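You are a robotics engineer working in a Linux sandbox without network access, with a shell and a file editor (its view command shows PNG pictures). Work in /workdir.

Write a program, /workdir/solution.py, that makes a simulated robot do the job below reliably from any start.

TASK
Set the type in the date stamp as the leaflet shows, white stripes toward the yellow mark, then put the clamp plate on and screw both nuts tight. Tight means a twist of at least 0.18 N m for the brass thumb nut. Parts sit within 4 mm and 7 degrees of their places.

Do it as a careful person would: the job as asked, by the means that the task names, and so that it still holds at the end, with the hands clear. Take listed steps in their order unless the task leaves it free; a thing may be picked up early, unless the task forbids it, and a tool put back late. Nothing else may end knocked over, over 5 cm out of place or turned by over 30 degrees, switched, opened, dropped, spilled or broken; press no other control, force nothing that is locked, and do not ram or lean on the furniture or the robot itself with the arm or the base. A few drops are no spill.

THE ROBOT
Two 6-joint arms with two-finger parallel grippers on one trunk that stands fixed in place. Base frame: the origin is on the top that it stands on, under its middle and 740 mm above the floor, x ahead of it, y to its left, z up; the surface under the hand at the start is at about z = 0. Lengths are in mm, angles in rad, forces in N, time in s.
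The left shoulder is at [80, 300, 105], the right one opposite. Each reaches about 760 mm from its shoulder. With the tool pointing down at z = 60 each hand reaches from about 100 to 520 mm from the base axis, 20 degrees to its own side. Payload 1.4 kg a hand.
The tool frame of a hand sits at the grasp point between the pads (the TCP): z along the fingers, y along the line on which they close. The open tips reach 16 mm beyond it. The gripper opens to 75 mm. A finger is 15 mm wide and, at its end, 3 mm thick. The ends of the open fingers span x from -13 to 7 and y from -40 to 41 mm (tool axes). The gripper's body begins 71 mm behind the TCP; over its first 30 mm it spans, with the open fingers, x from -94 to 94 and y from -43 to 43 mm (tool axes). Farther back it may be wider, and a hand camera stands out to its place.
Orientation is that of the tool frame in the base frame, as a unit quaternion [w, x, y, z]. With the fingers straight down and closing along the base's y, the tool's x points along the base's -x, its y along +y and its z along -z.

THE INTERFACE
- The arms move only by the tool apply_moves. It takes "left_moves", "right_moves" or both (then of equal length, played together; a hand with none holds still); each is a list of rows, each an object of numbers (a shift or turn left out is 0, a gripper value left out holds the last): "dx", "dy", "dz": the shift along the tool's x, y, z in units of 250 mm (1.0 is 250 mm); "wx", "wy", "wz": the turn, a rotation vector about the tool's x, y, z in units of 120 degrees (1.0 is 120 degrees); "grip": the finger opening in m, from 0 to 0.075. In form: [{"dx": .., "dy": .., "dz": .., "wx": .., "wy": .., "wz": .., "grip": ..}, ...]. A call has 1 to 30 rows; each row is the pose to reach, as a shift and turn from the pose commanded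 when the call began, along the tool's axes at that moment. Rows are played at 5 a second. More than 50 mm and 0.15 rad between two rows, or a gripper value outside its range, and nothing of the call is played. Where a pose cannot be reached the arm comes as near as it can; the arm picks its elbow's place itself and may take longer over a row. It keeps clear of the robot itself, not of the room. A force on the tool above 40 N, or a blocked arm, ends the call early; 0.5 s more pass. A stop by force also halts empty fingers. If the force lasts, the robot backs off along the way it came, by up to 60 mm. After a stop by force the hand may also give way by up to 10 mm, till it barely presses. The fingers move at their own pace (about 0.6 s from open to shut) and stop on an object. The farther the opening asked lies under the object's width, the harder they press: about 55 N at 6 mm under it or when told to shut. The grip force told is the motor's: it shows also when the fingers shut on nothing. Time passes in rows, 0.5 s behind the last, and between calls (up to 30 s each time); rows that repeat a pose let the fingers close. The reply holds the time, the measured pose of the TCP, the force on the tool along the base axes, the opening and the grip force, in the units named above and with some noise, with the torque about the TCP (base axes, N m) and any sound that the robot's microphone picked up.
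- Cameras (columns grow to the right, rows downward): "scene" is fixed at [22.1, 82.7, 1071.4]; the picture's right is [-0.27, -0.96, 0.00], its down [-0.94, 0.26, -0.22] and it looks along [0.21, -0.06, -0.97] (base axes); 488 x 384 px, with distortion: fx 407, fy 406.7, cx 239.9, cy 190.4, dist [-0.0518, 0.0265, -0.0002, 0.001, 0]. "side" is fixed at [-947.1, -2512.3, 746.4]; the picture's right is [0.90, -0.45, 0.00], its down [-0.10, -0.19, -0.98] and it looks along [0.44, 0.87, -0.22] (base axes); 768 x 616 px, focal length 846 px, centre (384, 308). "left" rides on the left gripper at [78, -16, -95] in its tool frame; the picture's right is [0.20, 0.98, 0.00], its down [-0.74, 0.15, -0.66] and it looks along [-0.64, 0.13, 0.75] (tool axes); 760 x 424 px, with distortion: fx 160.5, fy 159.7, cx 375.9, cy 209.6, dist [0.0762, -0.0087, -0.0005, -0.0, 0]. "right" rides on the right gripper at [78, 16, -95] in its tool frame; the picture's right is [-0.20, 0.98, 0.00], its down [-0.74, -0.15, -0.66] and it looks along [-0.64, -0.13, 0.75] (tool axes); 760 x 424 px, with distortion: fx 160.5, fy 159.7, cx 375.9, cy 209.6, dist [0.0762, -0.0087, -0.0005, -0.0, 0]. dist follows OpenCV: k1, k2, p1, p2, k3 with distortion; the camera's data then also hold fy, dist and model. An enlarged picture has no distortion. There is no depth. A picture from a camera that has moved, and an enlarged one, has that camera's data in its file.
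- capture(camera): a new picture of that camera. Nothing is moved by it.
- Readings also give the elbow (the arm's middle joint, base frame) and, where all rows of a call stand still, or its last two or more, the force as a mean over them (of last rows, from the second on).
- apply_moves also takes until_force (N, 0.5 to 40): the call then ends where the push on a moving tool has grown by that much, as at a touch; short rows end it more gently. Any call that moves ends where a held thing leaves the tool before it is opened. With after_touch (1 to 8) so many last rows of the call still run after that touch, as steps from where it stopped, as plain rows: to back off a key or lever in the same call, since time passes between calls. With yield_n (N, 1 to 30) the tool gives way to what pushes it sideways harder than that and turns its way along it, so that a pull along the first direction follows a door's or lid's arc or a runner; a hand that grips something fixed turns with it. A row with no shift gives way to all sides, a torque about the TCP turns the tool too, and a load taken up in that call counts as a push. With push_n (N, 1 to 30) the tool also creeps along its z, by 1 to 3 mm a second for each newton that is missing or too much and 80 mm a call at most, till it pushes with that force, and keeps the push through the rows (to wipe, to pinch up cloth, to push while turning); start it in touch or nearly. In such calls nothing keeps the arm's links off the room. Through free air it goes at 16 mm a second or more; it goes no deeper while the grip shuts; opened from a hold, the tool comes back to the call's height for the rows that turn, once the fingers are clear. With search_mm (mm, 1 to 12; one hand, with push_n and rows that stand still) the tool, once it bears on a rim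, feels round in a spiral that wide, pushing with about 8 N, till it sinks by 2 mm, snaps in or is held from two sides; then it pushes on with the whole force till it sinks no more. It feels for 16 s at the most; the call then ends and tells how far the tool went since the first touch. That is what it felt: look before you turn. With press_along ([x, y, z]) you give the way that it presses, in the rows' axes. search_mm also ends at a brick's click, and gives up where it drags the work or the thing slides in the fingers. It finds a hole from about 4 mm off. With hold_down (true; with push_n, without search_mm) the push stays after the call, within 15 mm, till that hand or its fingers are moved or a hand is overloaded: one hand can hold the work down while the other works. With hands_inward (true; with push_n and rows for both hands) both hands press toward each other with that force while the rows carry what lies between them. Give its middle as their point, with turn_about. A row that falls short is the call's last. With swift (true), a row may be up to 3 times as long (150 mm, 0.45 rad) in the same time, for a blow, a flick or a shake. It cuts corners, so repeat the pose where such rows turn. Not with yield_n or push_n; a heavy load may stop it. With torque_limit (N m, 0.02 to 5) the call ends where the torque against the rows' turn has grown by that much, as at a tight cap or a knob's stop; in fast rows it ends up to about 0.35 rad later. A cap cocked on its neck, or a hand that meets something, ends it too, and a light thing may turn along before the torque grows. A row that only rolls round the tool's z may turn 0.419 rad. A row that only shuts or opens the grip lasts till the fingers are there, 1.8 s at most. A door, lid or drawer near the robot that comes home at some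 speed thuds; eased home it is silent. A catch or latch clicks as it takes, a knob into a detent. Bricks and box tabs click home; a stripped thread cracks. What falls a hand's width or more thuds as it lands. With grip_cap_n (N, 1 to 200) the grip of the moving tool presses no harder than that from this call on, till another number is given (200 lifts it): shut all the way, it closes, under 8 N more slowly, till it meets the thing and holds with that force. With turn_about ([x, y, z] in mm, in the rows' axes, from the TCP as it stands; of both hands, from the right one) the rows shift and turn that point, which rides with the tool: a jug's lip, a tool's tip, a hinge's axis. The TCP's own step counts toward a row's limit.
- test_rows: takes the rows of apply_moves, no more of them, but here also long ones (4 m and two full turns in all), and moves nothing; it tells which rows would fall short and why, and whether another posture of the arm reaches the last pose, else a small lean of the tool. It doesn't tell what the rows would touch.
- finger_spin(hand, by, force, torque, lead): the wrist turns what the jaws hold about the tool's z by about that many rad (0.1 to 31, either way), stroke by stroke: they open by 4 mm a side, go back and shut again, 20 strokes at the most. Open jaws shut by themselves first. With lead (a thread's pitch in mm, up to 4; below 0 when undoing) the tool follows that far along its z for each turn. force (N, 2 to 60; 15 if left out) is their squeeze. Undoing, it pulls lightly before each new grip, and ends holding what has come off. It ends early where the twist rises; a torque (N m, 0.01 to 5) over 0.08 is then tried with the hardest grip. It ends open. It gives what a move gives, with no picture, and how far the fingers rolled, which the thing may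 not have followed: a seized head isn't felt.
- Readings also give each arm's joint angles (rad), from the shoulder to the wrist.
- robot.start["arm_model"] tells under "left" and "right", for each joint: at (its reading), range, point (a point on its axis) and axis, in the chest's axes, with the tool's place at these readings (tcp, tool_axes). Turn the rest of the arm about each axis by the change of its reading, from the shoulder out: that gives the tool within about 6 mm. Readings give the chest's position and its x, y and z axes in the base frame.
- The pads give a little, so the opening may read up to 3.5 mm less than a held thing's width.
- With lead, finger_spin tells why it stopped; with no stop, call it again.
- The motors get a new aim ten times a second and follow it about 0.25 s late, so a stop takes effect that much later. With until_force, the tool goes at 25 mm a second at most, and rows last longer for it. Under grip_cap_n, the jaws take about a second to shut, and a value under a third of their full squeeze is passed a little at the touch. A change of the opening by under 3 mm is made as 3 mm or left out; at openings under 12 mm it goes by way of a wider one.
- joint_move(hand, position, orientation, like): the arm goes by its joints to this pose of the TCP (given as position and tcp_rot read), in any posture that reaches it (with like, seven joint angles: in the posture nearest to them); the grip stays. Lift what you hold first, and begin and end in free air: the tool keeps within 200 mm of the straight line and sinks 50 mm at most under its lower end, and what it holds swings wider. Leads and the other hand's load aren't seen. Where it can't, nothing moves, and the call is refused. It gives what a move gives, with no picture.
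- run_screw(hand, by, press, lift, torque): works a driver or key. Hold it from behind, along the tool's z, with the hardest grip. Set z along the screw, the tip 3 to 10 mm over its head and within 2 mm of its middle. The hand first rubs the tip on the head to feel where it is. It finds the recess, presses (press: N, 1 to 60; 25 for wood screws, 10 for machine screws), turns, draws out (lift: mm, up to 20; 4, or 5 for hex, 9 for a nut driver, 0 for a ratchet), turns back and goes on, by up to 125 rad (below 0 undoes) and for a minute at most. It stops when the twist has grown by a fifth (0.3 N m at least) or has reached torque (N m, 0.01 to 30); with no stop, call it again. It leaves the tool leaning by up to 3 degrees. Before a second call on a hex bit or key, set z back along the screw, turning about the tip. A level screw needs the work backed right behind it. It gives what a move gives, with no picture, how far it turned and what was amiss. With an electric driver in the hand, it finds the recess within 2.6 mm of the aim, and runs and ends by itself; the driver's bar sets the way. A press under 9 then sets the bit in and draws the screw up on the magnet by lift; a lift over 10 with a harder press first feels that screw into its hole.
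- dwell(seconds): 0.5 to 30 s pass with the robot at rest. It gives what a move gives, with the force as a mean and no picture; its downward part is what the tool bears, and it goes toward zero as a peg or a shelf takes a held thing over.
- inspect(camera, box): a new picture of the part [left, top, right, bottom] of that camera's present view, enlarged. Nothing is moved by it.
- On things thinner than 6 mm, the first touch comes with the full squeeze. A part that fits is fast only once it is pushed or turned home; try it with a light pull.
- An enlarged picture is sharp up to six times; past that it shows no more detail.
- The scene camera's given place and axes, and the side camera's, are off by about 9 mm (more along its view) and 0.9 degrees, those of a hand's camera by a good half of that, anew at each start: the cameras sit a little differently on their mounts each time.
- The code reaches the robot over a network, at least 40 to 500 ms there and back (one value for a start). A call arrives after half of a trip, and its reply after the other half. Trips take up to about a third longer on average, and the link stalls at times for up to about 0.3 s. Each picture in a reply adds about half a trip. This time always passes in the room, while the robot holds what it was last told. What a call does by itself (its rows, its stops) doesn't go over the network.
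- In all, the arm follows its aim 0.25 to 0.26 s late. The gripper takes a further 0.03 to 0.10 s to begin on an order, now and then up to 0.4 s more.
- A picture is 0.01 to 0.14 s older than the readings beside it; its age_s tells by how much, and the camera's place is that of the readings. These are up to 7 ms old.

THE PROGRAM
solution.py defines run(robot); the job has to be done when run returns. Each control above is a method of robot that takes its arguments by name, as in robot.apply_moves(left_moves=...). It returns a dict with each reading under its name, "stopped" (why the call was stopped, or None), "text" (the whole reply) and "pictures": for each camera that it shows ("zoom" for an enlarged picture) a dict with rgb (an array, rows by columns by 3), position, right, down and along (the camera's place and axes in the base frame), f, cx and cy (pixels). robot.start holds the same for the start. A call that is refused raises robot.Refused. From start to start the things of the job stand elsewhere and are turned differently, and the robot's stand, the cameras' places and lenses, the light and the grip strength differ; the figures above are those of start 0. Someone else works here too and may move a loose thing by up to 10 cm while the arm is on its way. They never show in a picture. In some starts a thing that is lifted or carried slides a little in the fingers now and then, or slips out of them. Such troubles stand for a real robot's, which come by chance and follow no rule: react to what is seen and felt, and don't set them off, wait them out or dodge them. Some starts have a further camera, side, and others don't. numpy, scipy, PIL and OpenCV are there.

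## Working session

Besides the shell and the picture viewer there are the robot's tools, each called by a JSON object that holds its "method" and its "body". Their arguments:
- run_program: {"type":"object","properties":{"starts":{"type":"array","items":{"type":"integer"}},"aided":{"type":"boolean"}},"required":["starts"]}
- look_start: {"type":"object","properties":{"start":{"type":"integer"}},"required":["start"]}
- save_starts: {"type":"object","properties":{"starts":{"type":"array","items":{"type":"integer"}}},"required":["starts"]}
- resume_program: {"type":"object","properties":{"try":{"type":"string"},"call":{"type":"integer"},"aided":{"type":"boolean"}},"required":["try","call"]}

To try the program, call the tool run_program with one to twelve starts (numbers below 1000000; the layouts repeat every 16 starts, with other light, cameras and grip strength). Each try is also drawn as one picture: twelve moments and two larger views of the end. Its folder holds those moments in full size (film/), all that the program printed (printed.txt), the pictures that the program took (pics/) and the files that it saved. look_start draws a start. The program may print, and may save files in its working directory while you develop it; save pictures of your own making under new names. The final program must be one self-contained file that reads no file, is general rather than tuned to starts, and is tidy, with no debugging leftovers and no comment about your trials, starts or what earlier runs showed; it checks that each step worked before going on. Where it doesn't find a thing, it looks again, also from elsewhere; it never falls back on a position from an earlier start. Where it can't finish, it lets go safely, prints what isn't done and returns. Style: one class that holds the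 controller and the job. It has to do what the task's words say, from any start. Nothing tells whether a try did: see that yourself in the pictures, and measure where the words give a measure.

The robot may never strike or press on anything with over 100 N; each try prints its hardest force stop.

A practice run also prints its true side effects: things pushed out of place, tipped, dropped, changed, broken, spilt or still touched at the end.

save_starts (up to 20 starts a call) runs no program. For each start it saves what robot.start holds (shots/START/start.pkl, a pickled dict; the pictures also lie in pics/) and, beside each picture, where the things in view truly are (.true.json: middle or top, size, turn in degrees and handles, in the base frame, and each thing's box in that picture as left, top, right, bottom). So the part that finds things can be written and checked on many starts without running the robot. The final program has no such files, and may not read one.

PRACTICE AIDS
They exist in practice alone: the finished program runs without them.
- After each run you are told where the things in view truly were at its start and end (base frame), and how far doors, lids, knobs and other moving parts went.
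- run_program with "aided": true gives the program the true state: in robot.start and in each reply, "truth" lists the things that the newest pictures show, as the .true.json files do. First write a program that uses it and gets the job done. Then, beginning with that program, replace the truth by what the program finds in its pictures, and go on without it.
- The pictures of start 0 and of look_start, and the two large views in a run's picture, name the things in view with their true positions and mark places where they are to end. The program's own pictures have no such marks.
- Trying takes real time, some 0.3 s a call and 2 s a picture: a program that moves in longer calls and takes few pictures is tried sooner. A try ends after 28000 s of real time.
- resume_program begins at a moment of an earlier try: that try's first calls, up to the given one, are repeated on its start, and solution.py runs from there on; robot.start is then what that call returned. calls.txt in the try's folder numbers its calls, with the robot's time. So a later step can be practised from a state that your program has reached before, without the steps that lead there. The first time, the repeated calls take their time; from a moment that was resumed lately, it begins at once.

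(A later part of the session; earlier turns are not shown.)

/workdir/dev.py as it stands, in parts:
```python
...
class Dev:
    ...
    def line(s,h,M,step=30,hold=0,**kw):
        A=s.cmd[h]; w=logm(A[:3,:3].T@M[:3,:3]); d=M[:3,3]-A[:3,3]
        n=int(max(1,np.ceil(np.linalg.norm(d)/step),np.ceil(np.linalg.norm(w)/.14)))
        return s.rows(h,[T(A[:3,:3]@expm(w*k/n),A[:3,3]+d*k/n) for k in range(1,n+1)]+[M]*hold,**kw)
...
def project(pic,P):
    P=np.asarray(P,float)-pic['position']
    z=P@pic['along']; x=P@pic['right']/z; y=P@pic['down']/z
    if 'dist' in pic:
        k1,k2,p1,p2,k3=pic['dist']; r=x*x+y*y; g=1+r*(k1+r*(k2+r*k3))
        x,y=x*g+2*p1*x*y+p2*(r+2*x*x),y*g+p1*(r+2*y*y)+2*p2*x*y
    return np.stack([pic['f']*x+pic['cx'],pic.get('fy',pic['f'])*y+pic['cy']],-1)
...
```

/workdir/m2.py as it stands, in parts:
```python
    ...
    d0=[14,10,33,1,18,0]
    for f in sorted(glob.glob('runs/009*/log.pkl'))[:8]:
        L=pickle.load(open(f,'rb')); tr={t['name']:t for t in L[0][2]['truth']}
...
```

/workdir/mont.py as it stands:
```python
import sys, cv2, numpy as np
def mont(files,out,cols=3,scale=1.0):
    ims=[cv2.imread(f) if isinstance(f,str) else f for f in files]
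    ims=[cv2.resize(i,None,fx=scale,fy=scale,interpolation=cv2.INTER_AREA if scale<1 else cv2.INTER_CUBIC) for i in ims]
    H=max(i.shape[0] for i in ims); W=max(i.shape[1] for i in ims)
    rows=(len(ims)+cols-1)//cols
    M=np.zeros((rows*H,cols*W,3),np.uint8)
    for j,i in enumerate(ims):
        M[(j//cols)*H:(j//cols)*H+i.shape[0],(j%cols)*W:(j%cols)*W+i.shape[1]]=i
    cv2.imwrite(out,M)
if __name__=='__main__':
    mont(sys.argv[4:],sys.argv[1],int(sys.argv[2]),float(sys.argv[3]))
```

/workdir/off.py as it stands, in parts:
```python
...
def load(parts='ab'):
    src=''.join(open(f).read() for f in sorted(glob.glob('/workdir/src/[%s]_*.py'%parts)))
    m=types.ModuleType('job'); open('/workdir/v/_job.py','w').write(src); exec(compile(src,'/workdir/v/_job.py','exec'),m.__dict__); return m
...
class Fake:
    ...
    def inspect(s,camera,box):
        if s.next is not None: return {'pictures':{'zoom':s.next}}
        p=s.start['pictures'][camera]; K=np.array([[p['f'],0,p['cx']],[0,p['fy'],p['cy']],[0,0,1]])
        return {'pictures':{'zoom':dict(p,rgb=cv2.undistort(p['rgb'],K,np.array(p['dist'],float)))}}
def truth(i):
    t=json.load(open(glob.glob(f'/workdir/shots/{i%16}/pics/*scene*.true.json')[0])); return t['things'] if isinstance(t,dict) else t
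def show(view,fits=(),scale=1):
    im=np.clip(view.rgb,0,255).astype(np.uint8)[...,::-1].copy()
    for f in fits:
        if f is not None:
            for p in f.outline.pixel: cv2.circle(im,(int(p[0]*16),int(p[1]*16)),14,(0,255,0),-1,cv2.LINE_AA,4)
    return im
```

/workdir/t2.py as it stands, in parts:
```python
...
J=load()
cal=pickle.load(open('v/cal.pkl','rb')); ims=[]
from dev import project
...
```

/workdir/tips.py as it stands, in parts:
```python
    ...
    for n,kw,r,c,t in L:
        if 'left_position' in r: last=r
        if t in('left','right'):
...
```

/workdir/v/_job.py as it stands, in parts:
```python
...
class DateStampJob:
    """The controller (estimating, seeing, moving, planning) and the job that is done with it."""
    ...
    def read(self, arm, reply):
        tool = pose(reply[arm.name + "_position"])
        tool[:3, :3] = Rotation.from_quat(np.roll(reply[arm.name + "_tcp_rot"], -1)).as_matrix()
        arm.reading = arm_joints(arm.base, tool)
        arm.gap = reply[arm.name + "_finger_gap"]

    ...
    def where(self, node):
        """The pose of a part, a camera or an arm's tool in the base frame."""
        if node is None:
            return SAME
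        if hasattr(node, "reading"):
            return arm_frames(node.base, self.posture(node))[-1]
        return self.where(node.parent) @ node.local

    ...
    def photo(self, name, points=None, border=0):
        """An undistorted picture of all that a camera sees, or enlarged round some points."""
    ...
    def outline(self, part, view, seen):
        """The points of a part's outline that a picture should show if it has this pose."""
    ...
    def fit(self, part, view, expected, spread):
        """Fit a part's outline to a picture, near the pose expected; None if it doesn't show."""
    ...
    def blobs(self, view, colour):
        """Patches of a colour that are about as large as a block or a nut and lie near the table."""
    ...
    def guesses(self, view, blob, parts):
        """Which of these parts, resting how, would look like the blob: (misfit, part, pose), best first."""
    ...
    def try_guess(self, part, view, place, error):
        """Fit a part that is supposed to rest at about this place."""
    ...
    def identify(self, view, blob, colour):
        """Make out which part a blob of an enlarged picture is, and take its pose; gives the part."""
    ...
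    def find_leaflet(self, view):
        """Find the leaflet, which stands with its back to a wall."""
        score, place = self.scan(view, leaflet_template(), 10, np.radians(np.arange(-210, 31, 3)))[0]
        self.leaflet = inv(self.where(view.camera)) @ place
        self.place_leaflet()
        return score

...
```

View /workdir/v/a.png

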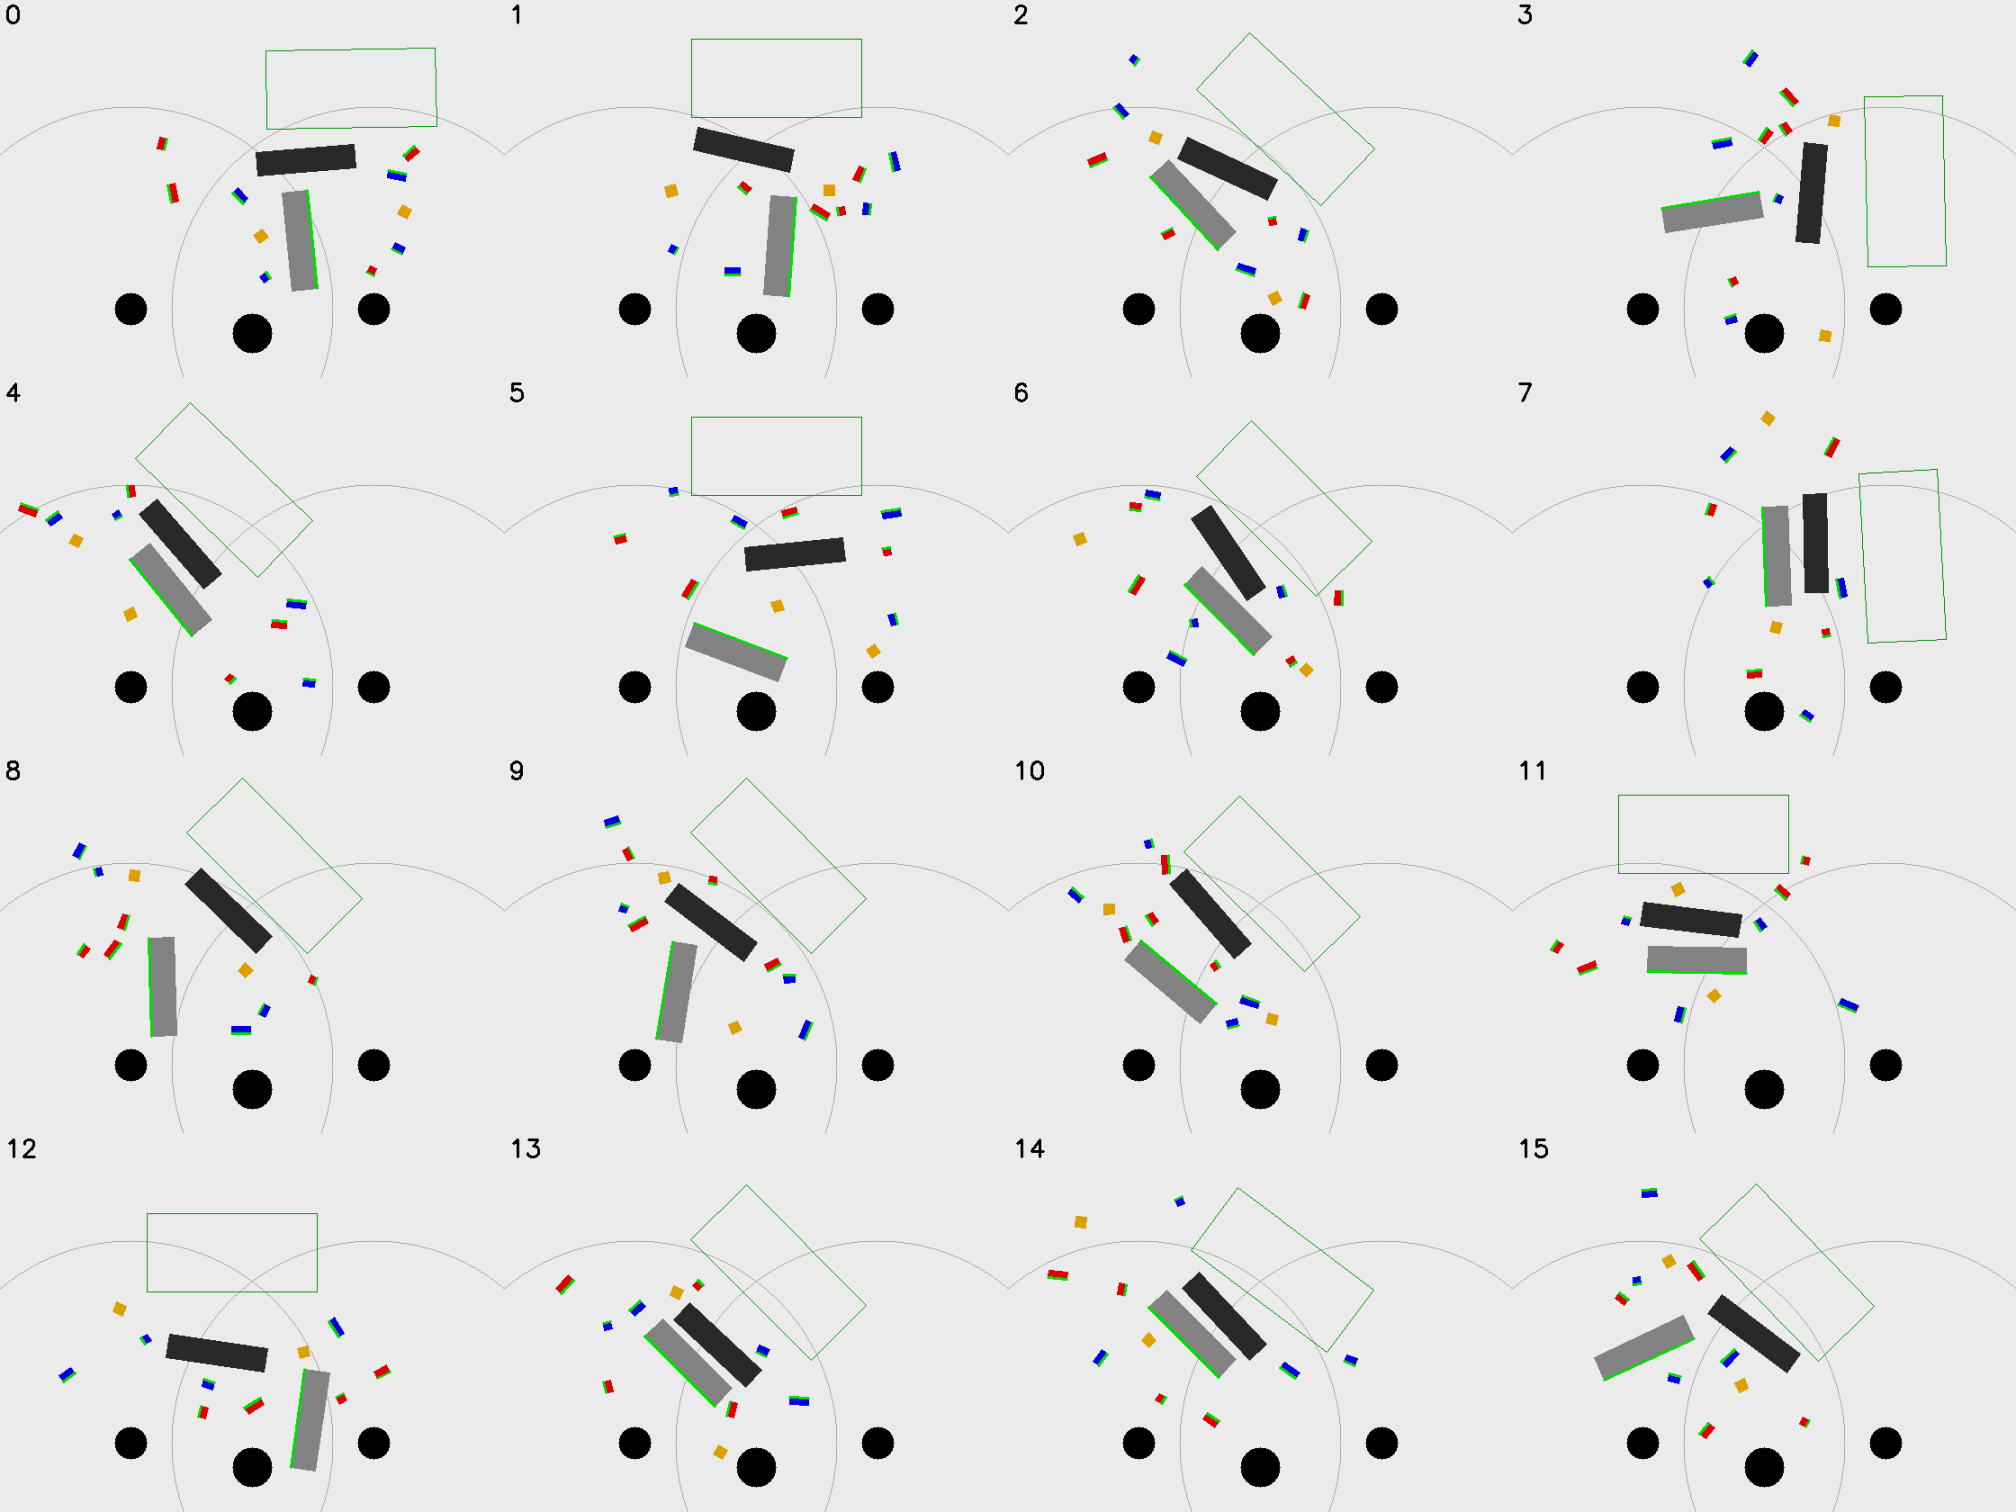

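```bash
cd /workdir; cat > t3.py <<'E'
from off import *
from mont import mont
J=load()
cal=pickle.load(open('v/cal.pkl','rb')); ims=[]; n=0; bad=0; errs=[]
for f in sorted(glob.glob('runs/009*/log.pkl')):
    L=pickle.load(open(f,'rb')); i=int(f.split('start')[1].split('/')[0])%16; s=L[0][2]; R=Fake(s); j=J.DateStampJob(R); tr=truth(i)
    j.find_leaflet(j.photo('scene')); out=[]
    for name,kw,r,c,tag in L:
        if 'left_position' in r:
            for a in j.arms: j.read(a,r)
        if name!='inspect' or kw['camera']!='scene' or 'leaflet' in tag: continue
        R.next=r['pictures']['zoom']; v=j.photo('scene'); t0=time.time()
        col='red' if 'red' in tag else 'blue' if 'blue' in tag else 'brass' if 'nut' in tag else None
        if col is None: continue
        bl=sorted(j.blobs(v,col),key=lambda b:np.linalg.norm(b.middle-v.size/2)); n+=1
        p=j.identify(v,bl[0],col) if bl else None
        ok=p is not None and (p.name==tag or col=='brass')
        if not ok:
            bad+=1; out.append((tag,p and p.name,len(bl))); im=show(v)
            if bl: cv2.polylines(im,[bl[0].rim.astype(np.int32)],True,(0,255,0),1)
            cv2.putText(im,f'{i} {tag}',(5,20),0,.6,(0,0,255),2); ims.append(im)
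    print(i,out,'%.2f'%(time.time()-t0))
    P=[(j.where(p),min([t for t in tr if t['name']==p.name or ('nut' in t['name'] and 'nut' in p.name)],key=lambda t:np.linalg.norm(j.where(p)[:2,3]-t['centre'][:2])),p) for p in j.parts if p.known]
    print('   ',[(int((np.degrees(np.arctan2(M[1,0],M[0,0]))-t['yaw']+180)%360-180),int(p.facing)) for M,t,p in P if 'block' in p.name], np.std([M[:2,3]-t['centre'][:2] for M,t,p in P],0))
print(bad,n)
if ims: mont(ims[:24],'v/a.png',6,.65)
E
python3 t3.py
```

```text
0 [('red year block', None, 0), ('blue word block', 'blue month block', 1), ('brass thumb nut', None, 1)] 0.04
    [(0, 0), (-179, 0), (179, 0), (179, 0), (-179, 0), (0, 0)] [0.98 2.34]
2 [('blue year block', 'blue month block', 1), ('brass thumb nut', None, 0), ('brass thumb nut', None, 1)] 0.04
    [(-179, 0), (179, 0), (179, 0), (0, 0), (-124, 0), (0, 0), (179, 0)] [109.75 157.37]
3 [('brass thumb nut', None, 1), ('brass thumb nut', None, 1)] 0.04
    [(179, 0), (0, 0), (-179, 0), (179, 0), (179, 0), (-179, 0), (-179, 0), (-179, 0)] [1.15 0.98]
4 [('brass thumb nut', None, 1)] 0.04
    [(0, 0), (179, 0), (0, 0), (178, 0), (178, 0), (-1, 0), (0, 0), (0, 0)] [5.47 1.43]
5 [('red month block', None, 1), ('blue word block', None, 1), ('blue month block', None, 1), ('brass thumb nut', None, 1), ('brass thumb nut', None, 1)] 0.04
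    [(0, 1), (-179, 0), (0, 1), (0, 1), (0, 1)] [1.5  1.88]
6 [('red word block', 'red year block', 1), ('red month block', None, 1), ('brass thumb nut', None, 1), ('brass thumb nut', None, 1)] 0.04
    [(0, 0), (-1, 0), (179, 0), (0, 0), (179, 0), (0, 0)] [1.45 0.94]
7 [('brass thumb nut', None, 1), ('brass thumb nut', None, 1)] 0.05
    [(-179, 0), (179, 0), (0, 0), (179, 0), (0, 0), (179, 0), (0, 0), (0, 1)] [2.67 1.44]
8 [('red year block', None, 2), ('brass thumb nut', None, 1), ('brass thumb nut', None, 1)] 0.04
    [(-179, 0), (1, 0), (1, 0), (0, 0), (0, 1), (-179, 0), (0, 0)] [1.94 4.09]
9 [('red month block', None, 2), ('blue year block', None, 1), ('brass thumb nut', None, 1)] 0.07
    [(0, 0), (1, 1), (-178, 0), (-178, 0), (0, 0), (0, 0)] [2.19 3.06]
10 [('blue year block', None, 0), ('brass thumb nut', None, 1)] 0.06
    [(0, 0), (-179, 0), (0, 0), (0, 0), (0, 0), (0, 0), (1, 0)] [0.66 2.51]
11 [('blue day block', None, 1), ('brass thumb nut', None, 2), ('brass thumb nut', None, 1)] 0.02
    [(0, 1), (-179, 0), (179, 0), (0, 0), (0, 0), (0, 1), (-179, 0)] [1.57 1.93]
12 [('blue year block', None, 1), ('brass thumb nut', None, 1), ('brass thumb nut', None, 1)] 0.04
    [(0, 0), (-179, 0), (-179, 0), (-179, 0), (0, 0), (-179, 0), (0, 1)] [0.52 1.71]
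34 120
```

View /workdir/v/a.png

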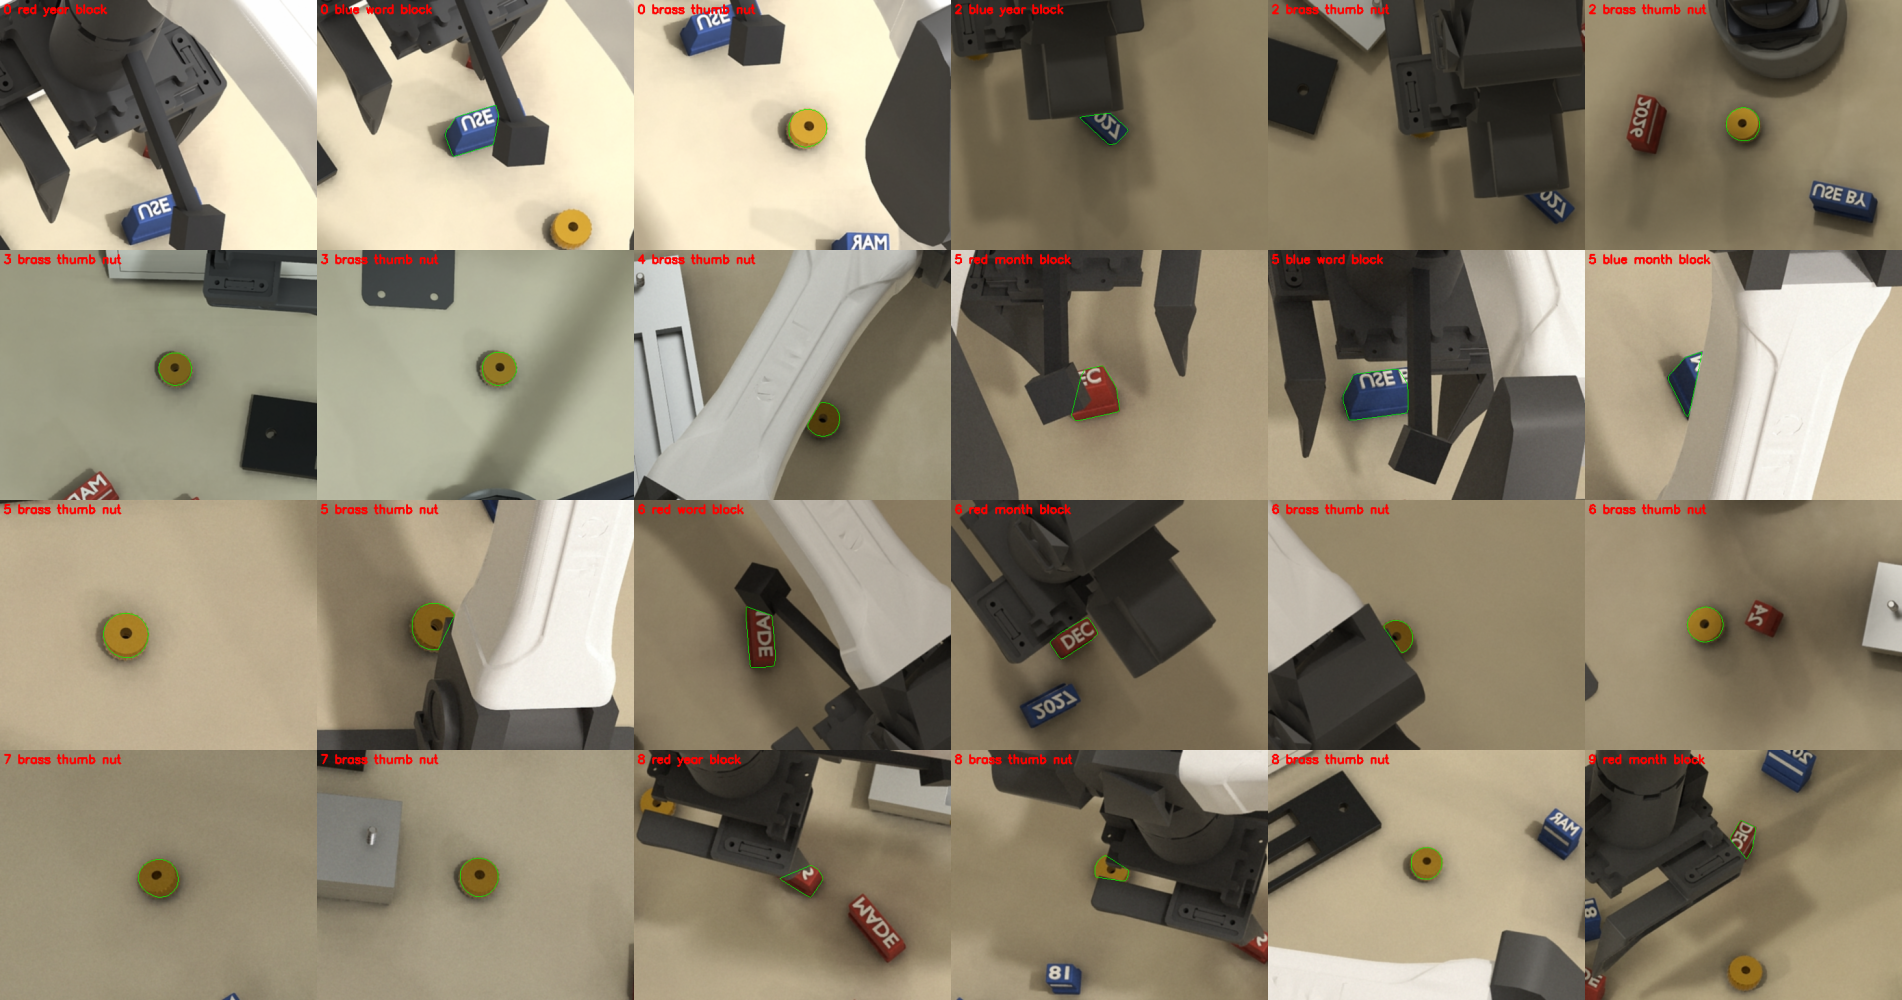

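```bash
cd /workdir; cat > t4.py <<'E'
from off import *
from mont import mont
for f in sorted(glob.glob('runs/00[1-8]*/log.pkl')):
    L=pickle.load(open(f,'rb')); print(f,[(k,e[4] if len(e)>4 else '') for k,e in enumerate(L) if e[0]=='inspect'][:40])
ims=[]
for f in sorted(glob.glob('runs/009*/log.pkl')):
    L=pickle.load(open(f,'rb'))
    for name,kw,r,c,tag in L:
        if 'nut' in tag:
            im=r['pictures']['zoom']['rgb'][...,::-1]; ims.append(im[132:252,194:314].copy())
mont(ims,'v/a.png',8,1.8)
E
python3 t4.py
```

```text
runs/004_start1/log.pkl [(5, '')]
runs/005_start1/log.pkl [(5, ''), (10, ''), (15, ''), (20, ''), (25, ''), (30, ''), (35, ''), (40, ''), (45, ''), (50, ''), (55, ''), (60, '')]
runs/006_start1/log.pkl [(4, ''), (7, ''), (10, ''), (13, ''), (16, ''), (19, ''), (22, ''), (25, ''), (29, ''), (32, '')]
runs/007_start1/log.pkl [(4, 'pose'), (6, 'pose'), (8, 'pose'), (10, 'pose'), (12, 'pose'), (14, 'pose'), (16, 'back'), (18, 'back'), (20, 'back'), (22, 'pose'), (24, 'pose'), (26, 'pose'), (28, 'pose'), (30, 'pose'), (32, 'pose'), (34, 'back'), (36, 'back'), (38, 'back'), (40, 'pose'), (42, 'pose'), (44, 'pose'), (46, 'pose'), (48, 'pose'), (50, 'pose'), (52, 'back'), (54, 'back'), (56, 'back'), (58, 'pose'), (60, 'pose'), (62, 'pose'), (64, 'pose'), (66, 'pose'), (68, 'pose'), (70, 'back'), (72, 'back'), (74, 'back'), (76, 'pose'), (78, 'pose'), (80, 'pose'), (82, 'pose')]
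runs/007_start3/log.pkl [(4, 'pose'), (6, 'pose'), (8, 'pose'), (10, 'pose'), (12, 'pose'), (14, 'pose'), (16, 'back'), (18, 'back'), (20, 'back'), (22, 'pose'), (24, 'pose'), (26, 'pose'), (28, 'pose'), (30, 'pose'), (32, 'pose'), (34, 'back'), (36, 'back'), (38, 'back'), (40, 'pose'), (42, 'pose'), (44, 'pose'), (46, 'pose'), (48, 'pose'), (50, 'pose'), (52, 'back'), (54, 'back'), (56, 'back'), (58, 'pose'), (60, 'pose'), (62, 'pose'), (64, 'pose'), (66, 'pose'), (68, 'pose'), (70, 'back'), (72, 'back'), (74, 'back'), (76, 'pose'), (78, 'pose'), (80, 'pose'), (82, 'pose')]
runs/008_start1/log.pkl [(4, ''), (6, ''), (8, ''), (10, ''), (15, ''), (17, ''), (20, ''), (23, '')]
```

View /workdir/v/a.png

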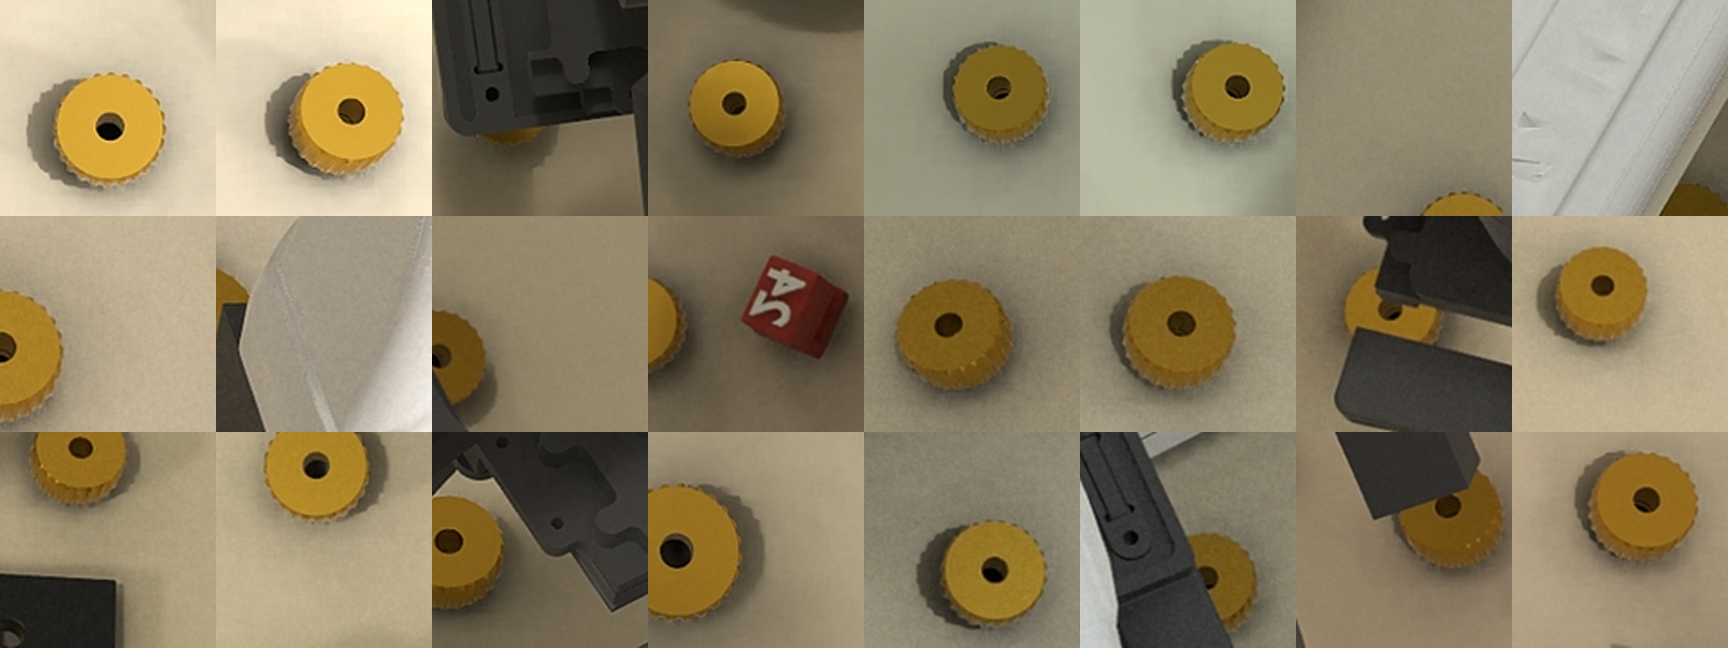

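```bash
cd /workdir; cat > t5.py <<'E'
from off import *
from mont import mont
J=load(); ims=[]
for f in sorted(glob.glob('runs/009*/log.pkl')):
    L=pickle.load(open(f,'rb')); i=int(f.split('start')[1].split('/')[0])%16; s=L[0][2]; R=Fake(s); j=J.DateStampJob(R); tr=truth(i)
    j.find_leaflet(j.photo('scene')); out=[]
    for name,kw,r,c,tag in L:
        if 'left_position' in r:
            for a in j.arms: j.read(a,r)
        if 'nut' not in tag: continue
        R.next=r['pictures']['zoom']; v=j.photo('scene')
        bl=sorted(j.blobs(v,'brass'),key=lambda b:np.linalg.norm(b.middle-v.size/2))
        if not bl: continue
        g=j.guesses(v,bl[0],j.nuts[:1]); fit=j.try_guess(g[0][1],v,g[0][2],1.5)
        print(i,[round(x[0],2) for x in g],fit and np.array([fit.support,fit.share,fit.surprise]))
        c=bl[0].middle.astype(int); im=np.clip(v.rgb,0,255).astype(np.uint8)[c[1]-55:c[1]+55,c[0]-55:c[0]+55,::-1]; im=cv2.resize(im,None,fx=3,fy=3,interpolation=cv2.INTER_CUBIC)
        if fit:
            ol=j.outline(j.nuts[0],v,fit.seen)
            for p in (ol.pixel-c+55.5)*3-.5: cv2.circle(im,(int(p[0]),int(p[1])),1,(0,255,0),-1)
        ims.append(im)
mont(ims[:18],'v/a.png',6,1)
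E
python3 t5.py
```

```text
0 [np.float64(0.36), np.float64(1.93)] [0.91 1.   2.6 ]
0 [np.float64(0.84), np.float64(1.16)] [0.7  1.   5.54]
2 [np.float64(0.72), np.float64(1.46)] [0.66 1.   2.03]
3 [np.float64(0.78), np.float64(1.36)] [0.82 1.   7.76]
3 [np.float64(0.82), np.float64(1.28)] [0.76 1.   7.83]
4 [np.float64(0.23), np.float64(2.14)] [1.   1.   4.61]
4 [np.float64(1.01), np.float64(1.69)] [0.73 1.   8.2 ]
5 [np.float64(0.94), np.float64(1.49)] [0.64 1.   8.47]
5 [np.float64(1.71), np.float64(1.72)] [ 0.56  1.   10.33]
6 [np.float64(1.87), np.float64(2.91)] [0.54 0.26 2.74]
6 [np.float64(0.54), np.float64(1.65)] [0.68 1.   3.91]
7 [np.float64(0.83), np.float64(1.09)] [0.72 1.   8.37]
7 [np.float64(0.87), np.float64(1.29)] [0.71 1.   7.39]
8 [np.float64(1.63), np.float64(2.52)] None
8 [np.float64(0.76), np.float64(1.1)] [0.75 1.   8.77]
9 [np.float64(0.69), np.float64(1.01)] [0.76 1.   6.53]
9 [np.float64(0.39), np.float64(1.95)] [1.   1.   3.73]
10 [np.float64(0.89), np.float64(1.19)] [1.   0.47 1.71]
10 [np.float64(0.18), np.float64(2.25)] [1.   1.   3.39]
11 [np.float64(0.63), np.float64(1.77)] [0.74 1.   6.23]
11 [np.float64(2.58), np.float64(3.32)] [0.39 1.   8.73]
12 [np.float64(1.9), np.float64(2.49)] [0.51 0.81 1.22]
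12 [np.float64(0.9), np.float64(1.43)] [ 0.74  1.   10.33]
```

View /workdir/v/a.png

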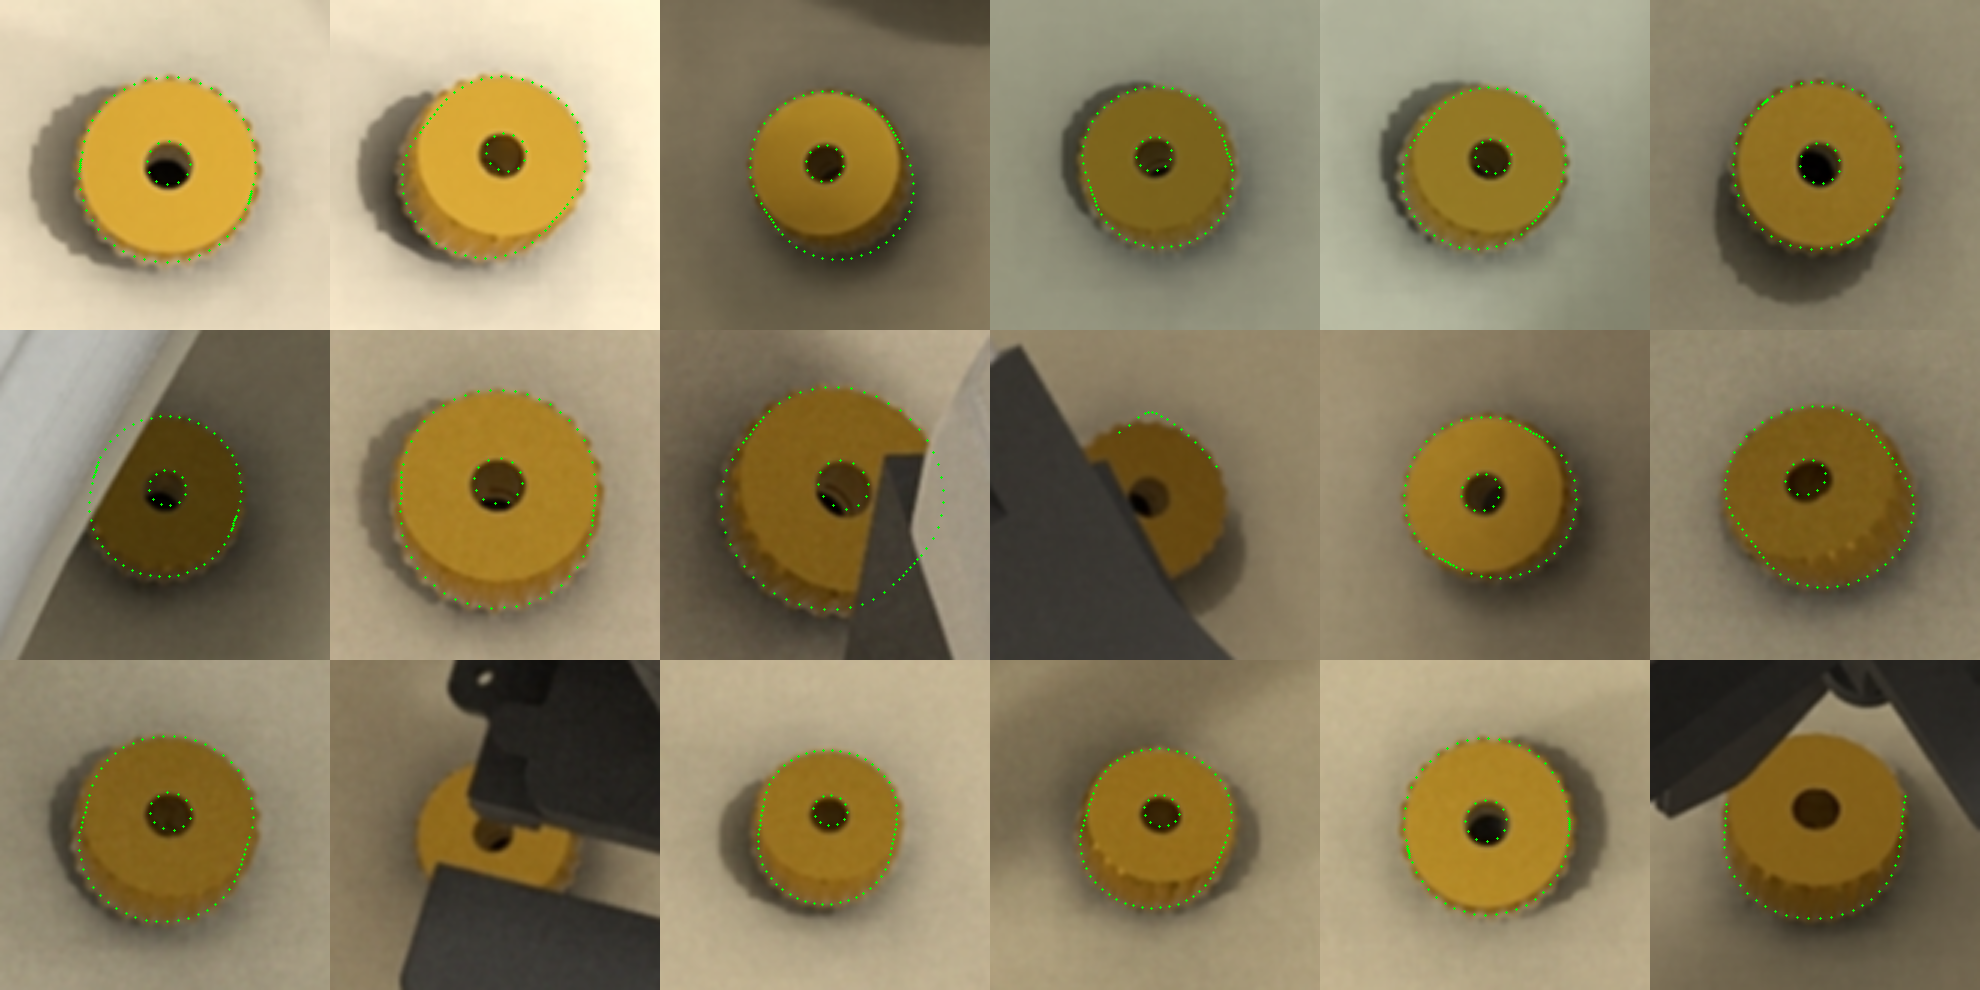

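```bash
cd /workdir; cat > t6.py <<'E'
from off import *
from mont import mont
from dev import project
cal=pickle.load(open('v/cal.pkl','rb')); ims=[]
for i in range(16):
    pic,tr=cal[i]; y,x=np.meshgrid(np.arange(800,-800,-3.2),np.arange(900,-300,-3.2)); P=np.stack([x,y,0*x],-1).reshape(-1,3)
    u=project(pic,P).reshape(*x.shape,2).astype(np.float32); im=cv2.remap(pic['rgb'][...,::-1].copy(),u,None,cv2.INTER_LINEAR)
    for a in range(-600,601,200): cv2.line(im,(int((800-a)/3.2),0),(int((800-a)/3.2),400),(0,200,0),1)
    for a in range(-200,801,200): cv2.line(im,(0,int((900-a)/3.2)),(500,int((900-a)/3.2)),(0,200,0),1)
    cv2.putText(im,str(i),(5,25),0,.9,(0,0,255),2); ims.append(im)
mont(ims,'v/a.png',4,1)
E
python3 t6.py
```

```text
(no output)
```

View /workdir/v/a.png

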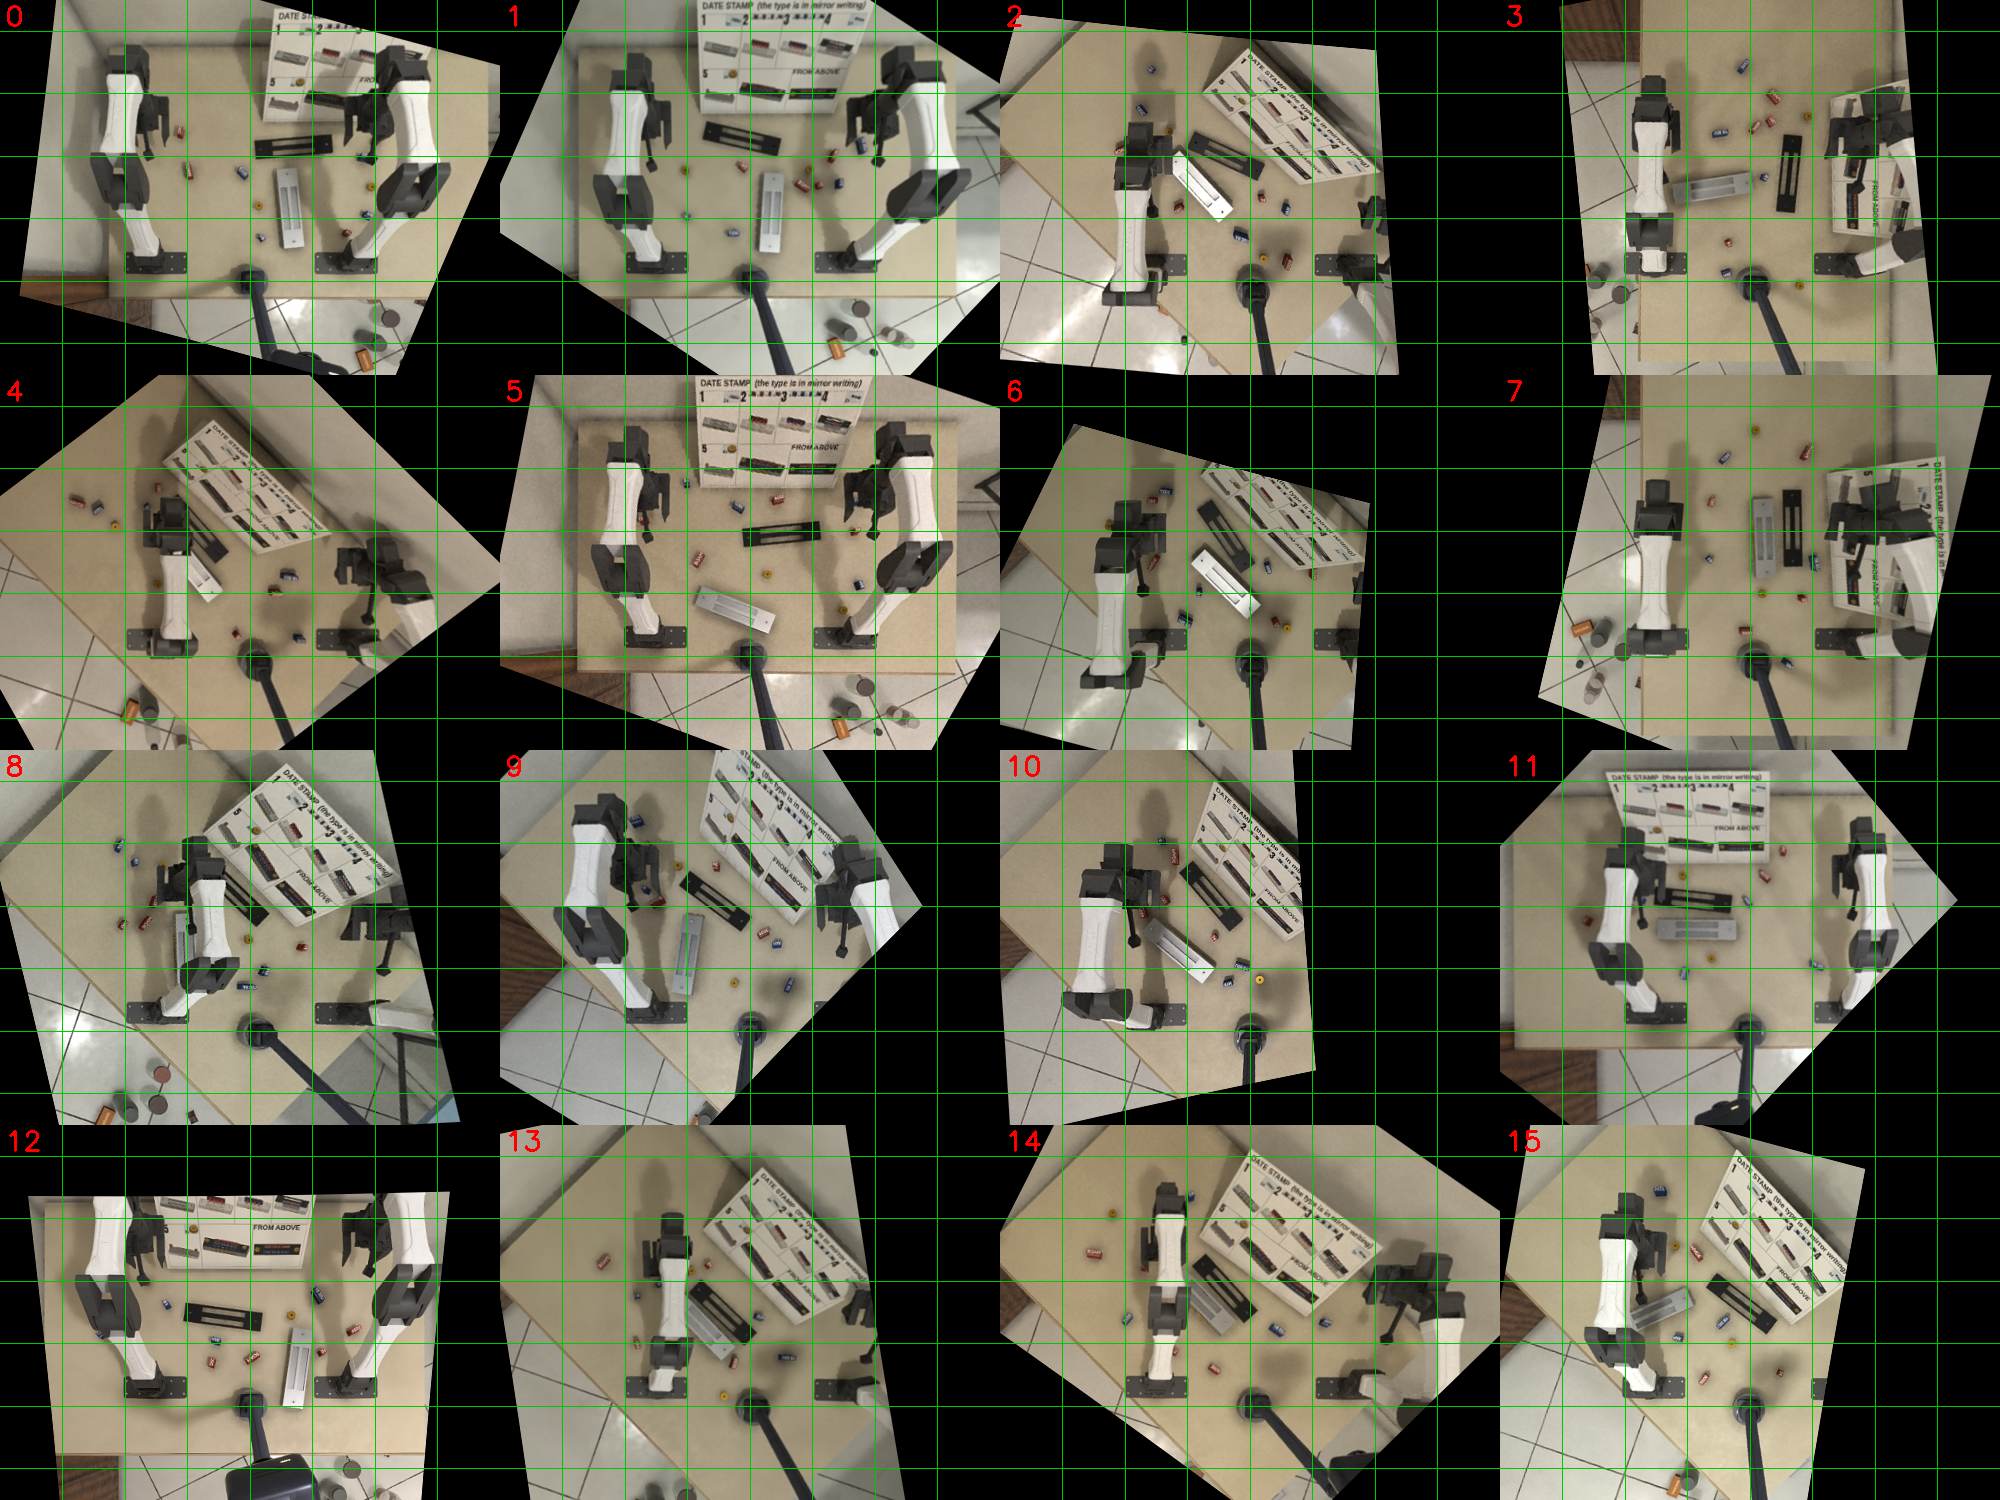

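```bash
cd /workdir; df -h . | tail -1; ls runs/009_start16 runs/009_start16/pics | head -30; python3 - <<'E'
import pickle,cv2,glob,numpy as np
L=pickle.load(open('runs/009_start16/log.pkl','rb'))
z=[e[2] for e in L if e[0]=='inspect'][0]; print({k:(v if k not in('pictures','truth') else '') for k,v in z.items()}); print({k:v for k,v in z['pictures']['zoom'].items() if k!='rgb'})
for f in sorted(glob.glob('runs/009_start16/pics/*.png'))[:6]:
    im=cv2.imread(f)[...,::-1]; print(f,im.shape, im.shape==z['pictures']['zoom']['rgb'].shape and np.abs(im.astype(int)-z['pictures']['zoom']['rgb']).max())
print([e[2]['text'] for e in L if e[0]=='apply_moves'][0])
print(L[0][2].keys())
E
```

```text
/dev/vda        252G  2.1G   80G   3% /
runs/009_start16:
calls.txt
film
film.png
log.pkl
pics
printed.txt
solution.py

runs/009_start16/pics:
000_left.json
000_left.png
000_right.json
000_right.png
000_scene.json
000_scene.png
000_side.json
000_side.png
001_zoom.json
001_zoom.png
002_zoom.json
002_zoom.png
003_zoom.json
003_zoom.png
004_zoom.json
004_zoom.png
005_zoom.json
005_zoom.png
006_zoom.json
006_zoom.png
{'stopped': None, 'text': '2.98 times; it has an f, cx and cy of its own', '2.98 times; it has an f, cx and cy of its own': '', 'truth': '', 'pictures': '', '_wall': 0.9691188335418701}
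{'position': array([  87.1,   98.8, 1078.9]), 'right': array([-0.4492, -0.8934,  0.    ]), 'down': array([-0.8795,  0.4422, -0.176 ]), 'along': array([ 0.1572, -0.079 , -0.9844]), 'f': 1260.8, 'cx': 92.1, 'cy': 232.7, 'age_s': 0.069}
runs/009_start16/pics/000_left.png (424, 760, 3) False
runs/009_start16/pics/000_right.png (424, 760, 3) False
runs/009_start16/pics/000_scene.png (384, 488, 3) False
runs/009_start16/pics/000_side.png (616, 768, 3) False
runs/009_start16/pics/001_zoom.png (385, 488, 3) 0
runs/009_start16/pics/002_zoom.png (385, 488, 3) 253
t: 7.2
left_position: [397.9, 295.2, 106.6]
left_tcp_rot: [-0.006, -0.002, 1.0, -0.004]
left_contact_force: [-0.2, -0.4, -0.3]
left_mean force: [0.06, -0.19, -0.15]
left_moment: [-0.02, 0.01, 0.02]
left_finger_gap: 75.0
left_gripper_force: 0.1
left_joint angles: [0.009, 0.442, 0.0, 1.361, 1.351, 1.564, 0.012]
left_elbow: [193.0, 299.0, 344.1]
right_position: [395.9, -295.2, 120.1]
right_tcp_rot: [-0.018, 0.001, 1.0, 0.004]
right_contact_force: [0.4, 0.4, 0.1]
right_mean force: [0.14, 0.22, -0.26]
right_moment: [0.0, 0.01, -0.01]
right_finger_gap: 75.0
right_gripper_force: 0.1
right_joint angles: [0.009, 0.459, 0.0, 1.285, 1.435, 1.56, 0.01]
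right_elbow: [196.8, -299.0, 342.1]
left joints allow a turn about the tool's z of: [2.094, -2.094]
right joints allow a turn about the tool's z of: [2.094, -2.094]
chest position: [0.0, -0.1, 105.0]
chest axes: [[1.0, 0.0, 0.0], [0.0, 1.0, 0.0], [0.0, 0.0, 1.0]]
dict_keys(['stopped', 'text', 't', 'left_position', 'left_tcp_rot', 'left_contact_force', 'left_moment', 'left_finger_gap', 'left_gripper_force', 'left_joint angles', 'left_elbow', 'right_position', 'right_tcp_rot', 'right_contact_force', 'right_moment', 'right_finger_gap', 'right_gripper_force', 'right_joint angles', 'right_elbow', 'chest position', 'chest axes', 'truth', 'pictures', 'arm_model'])
```

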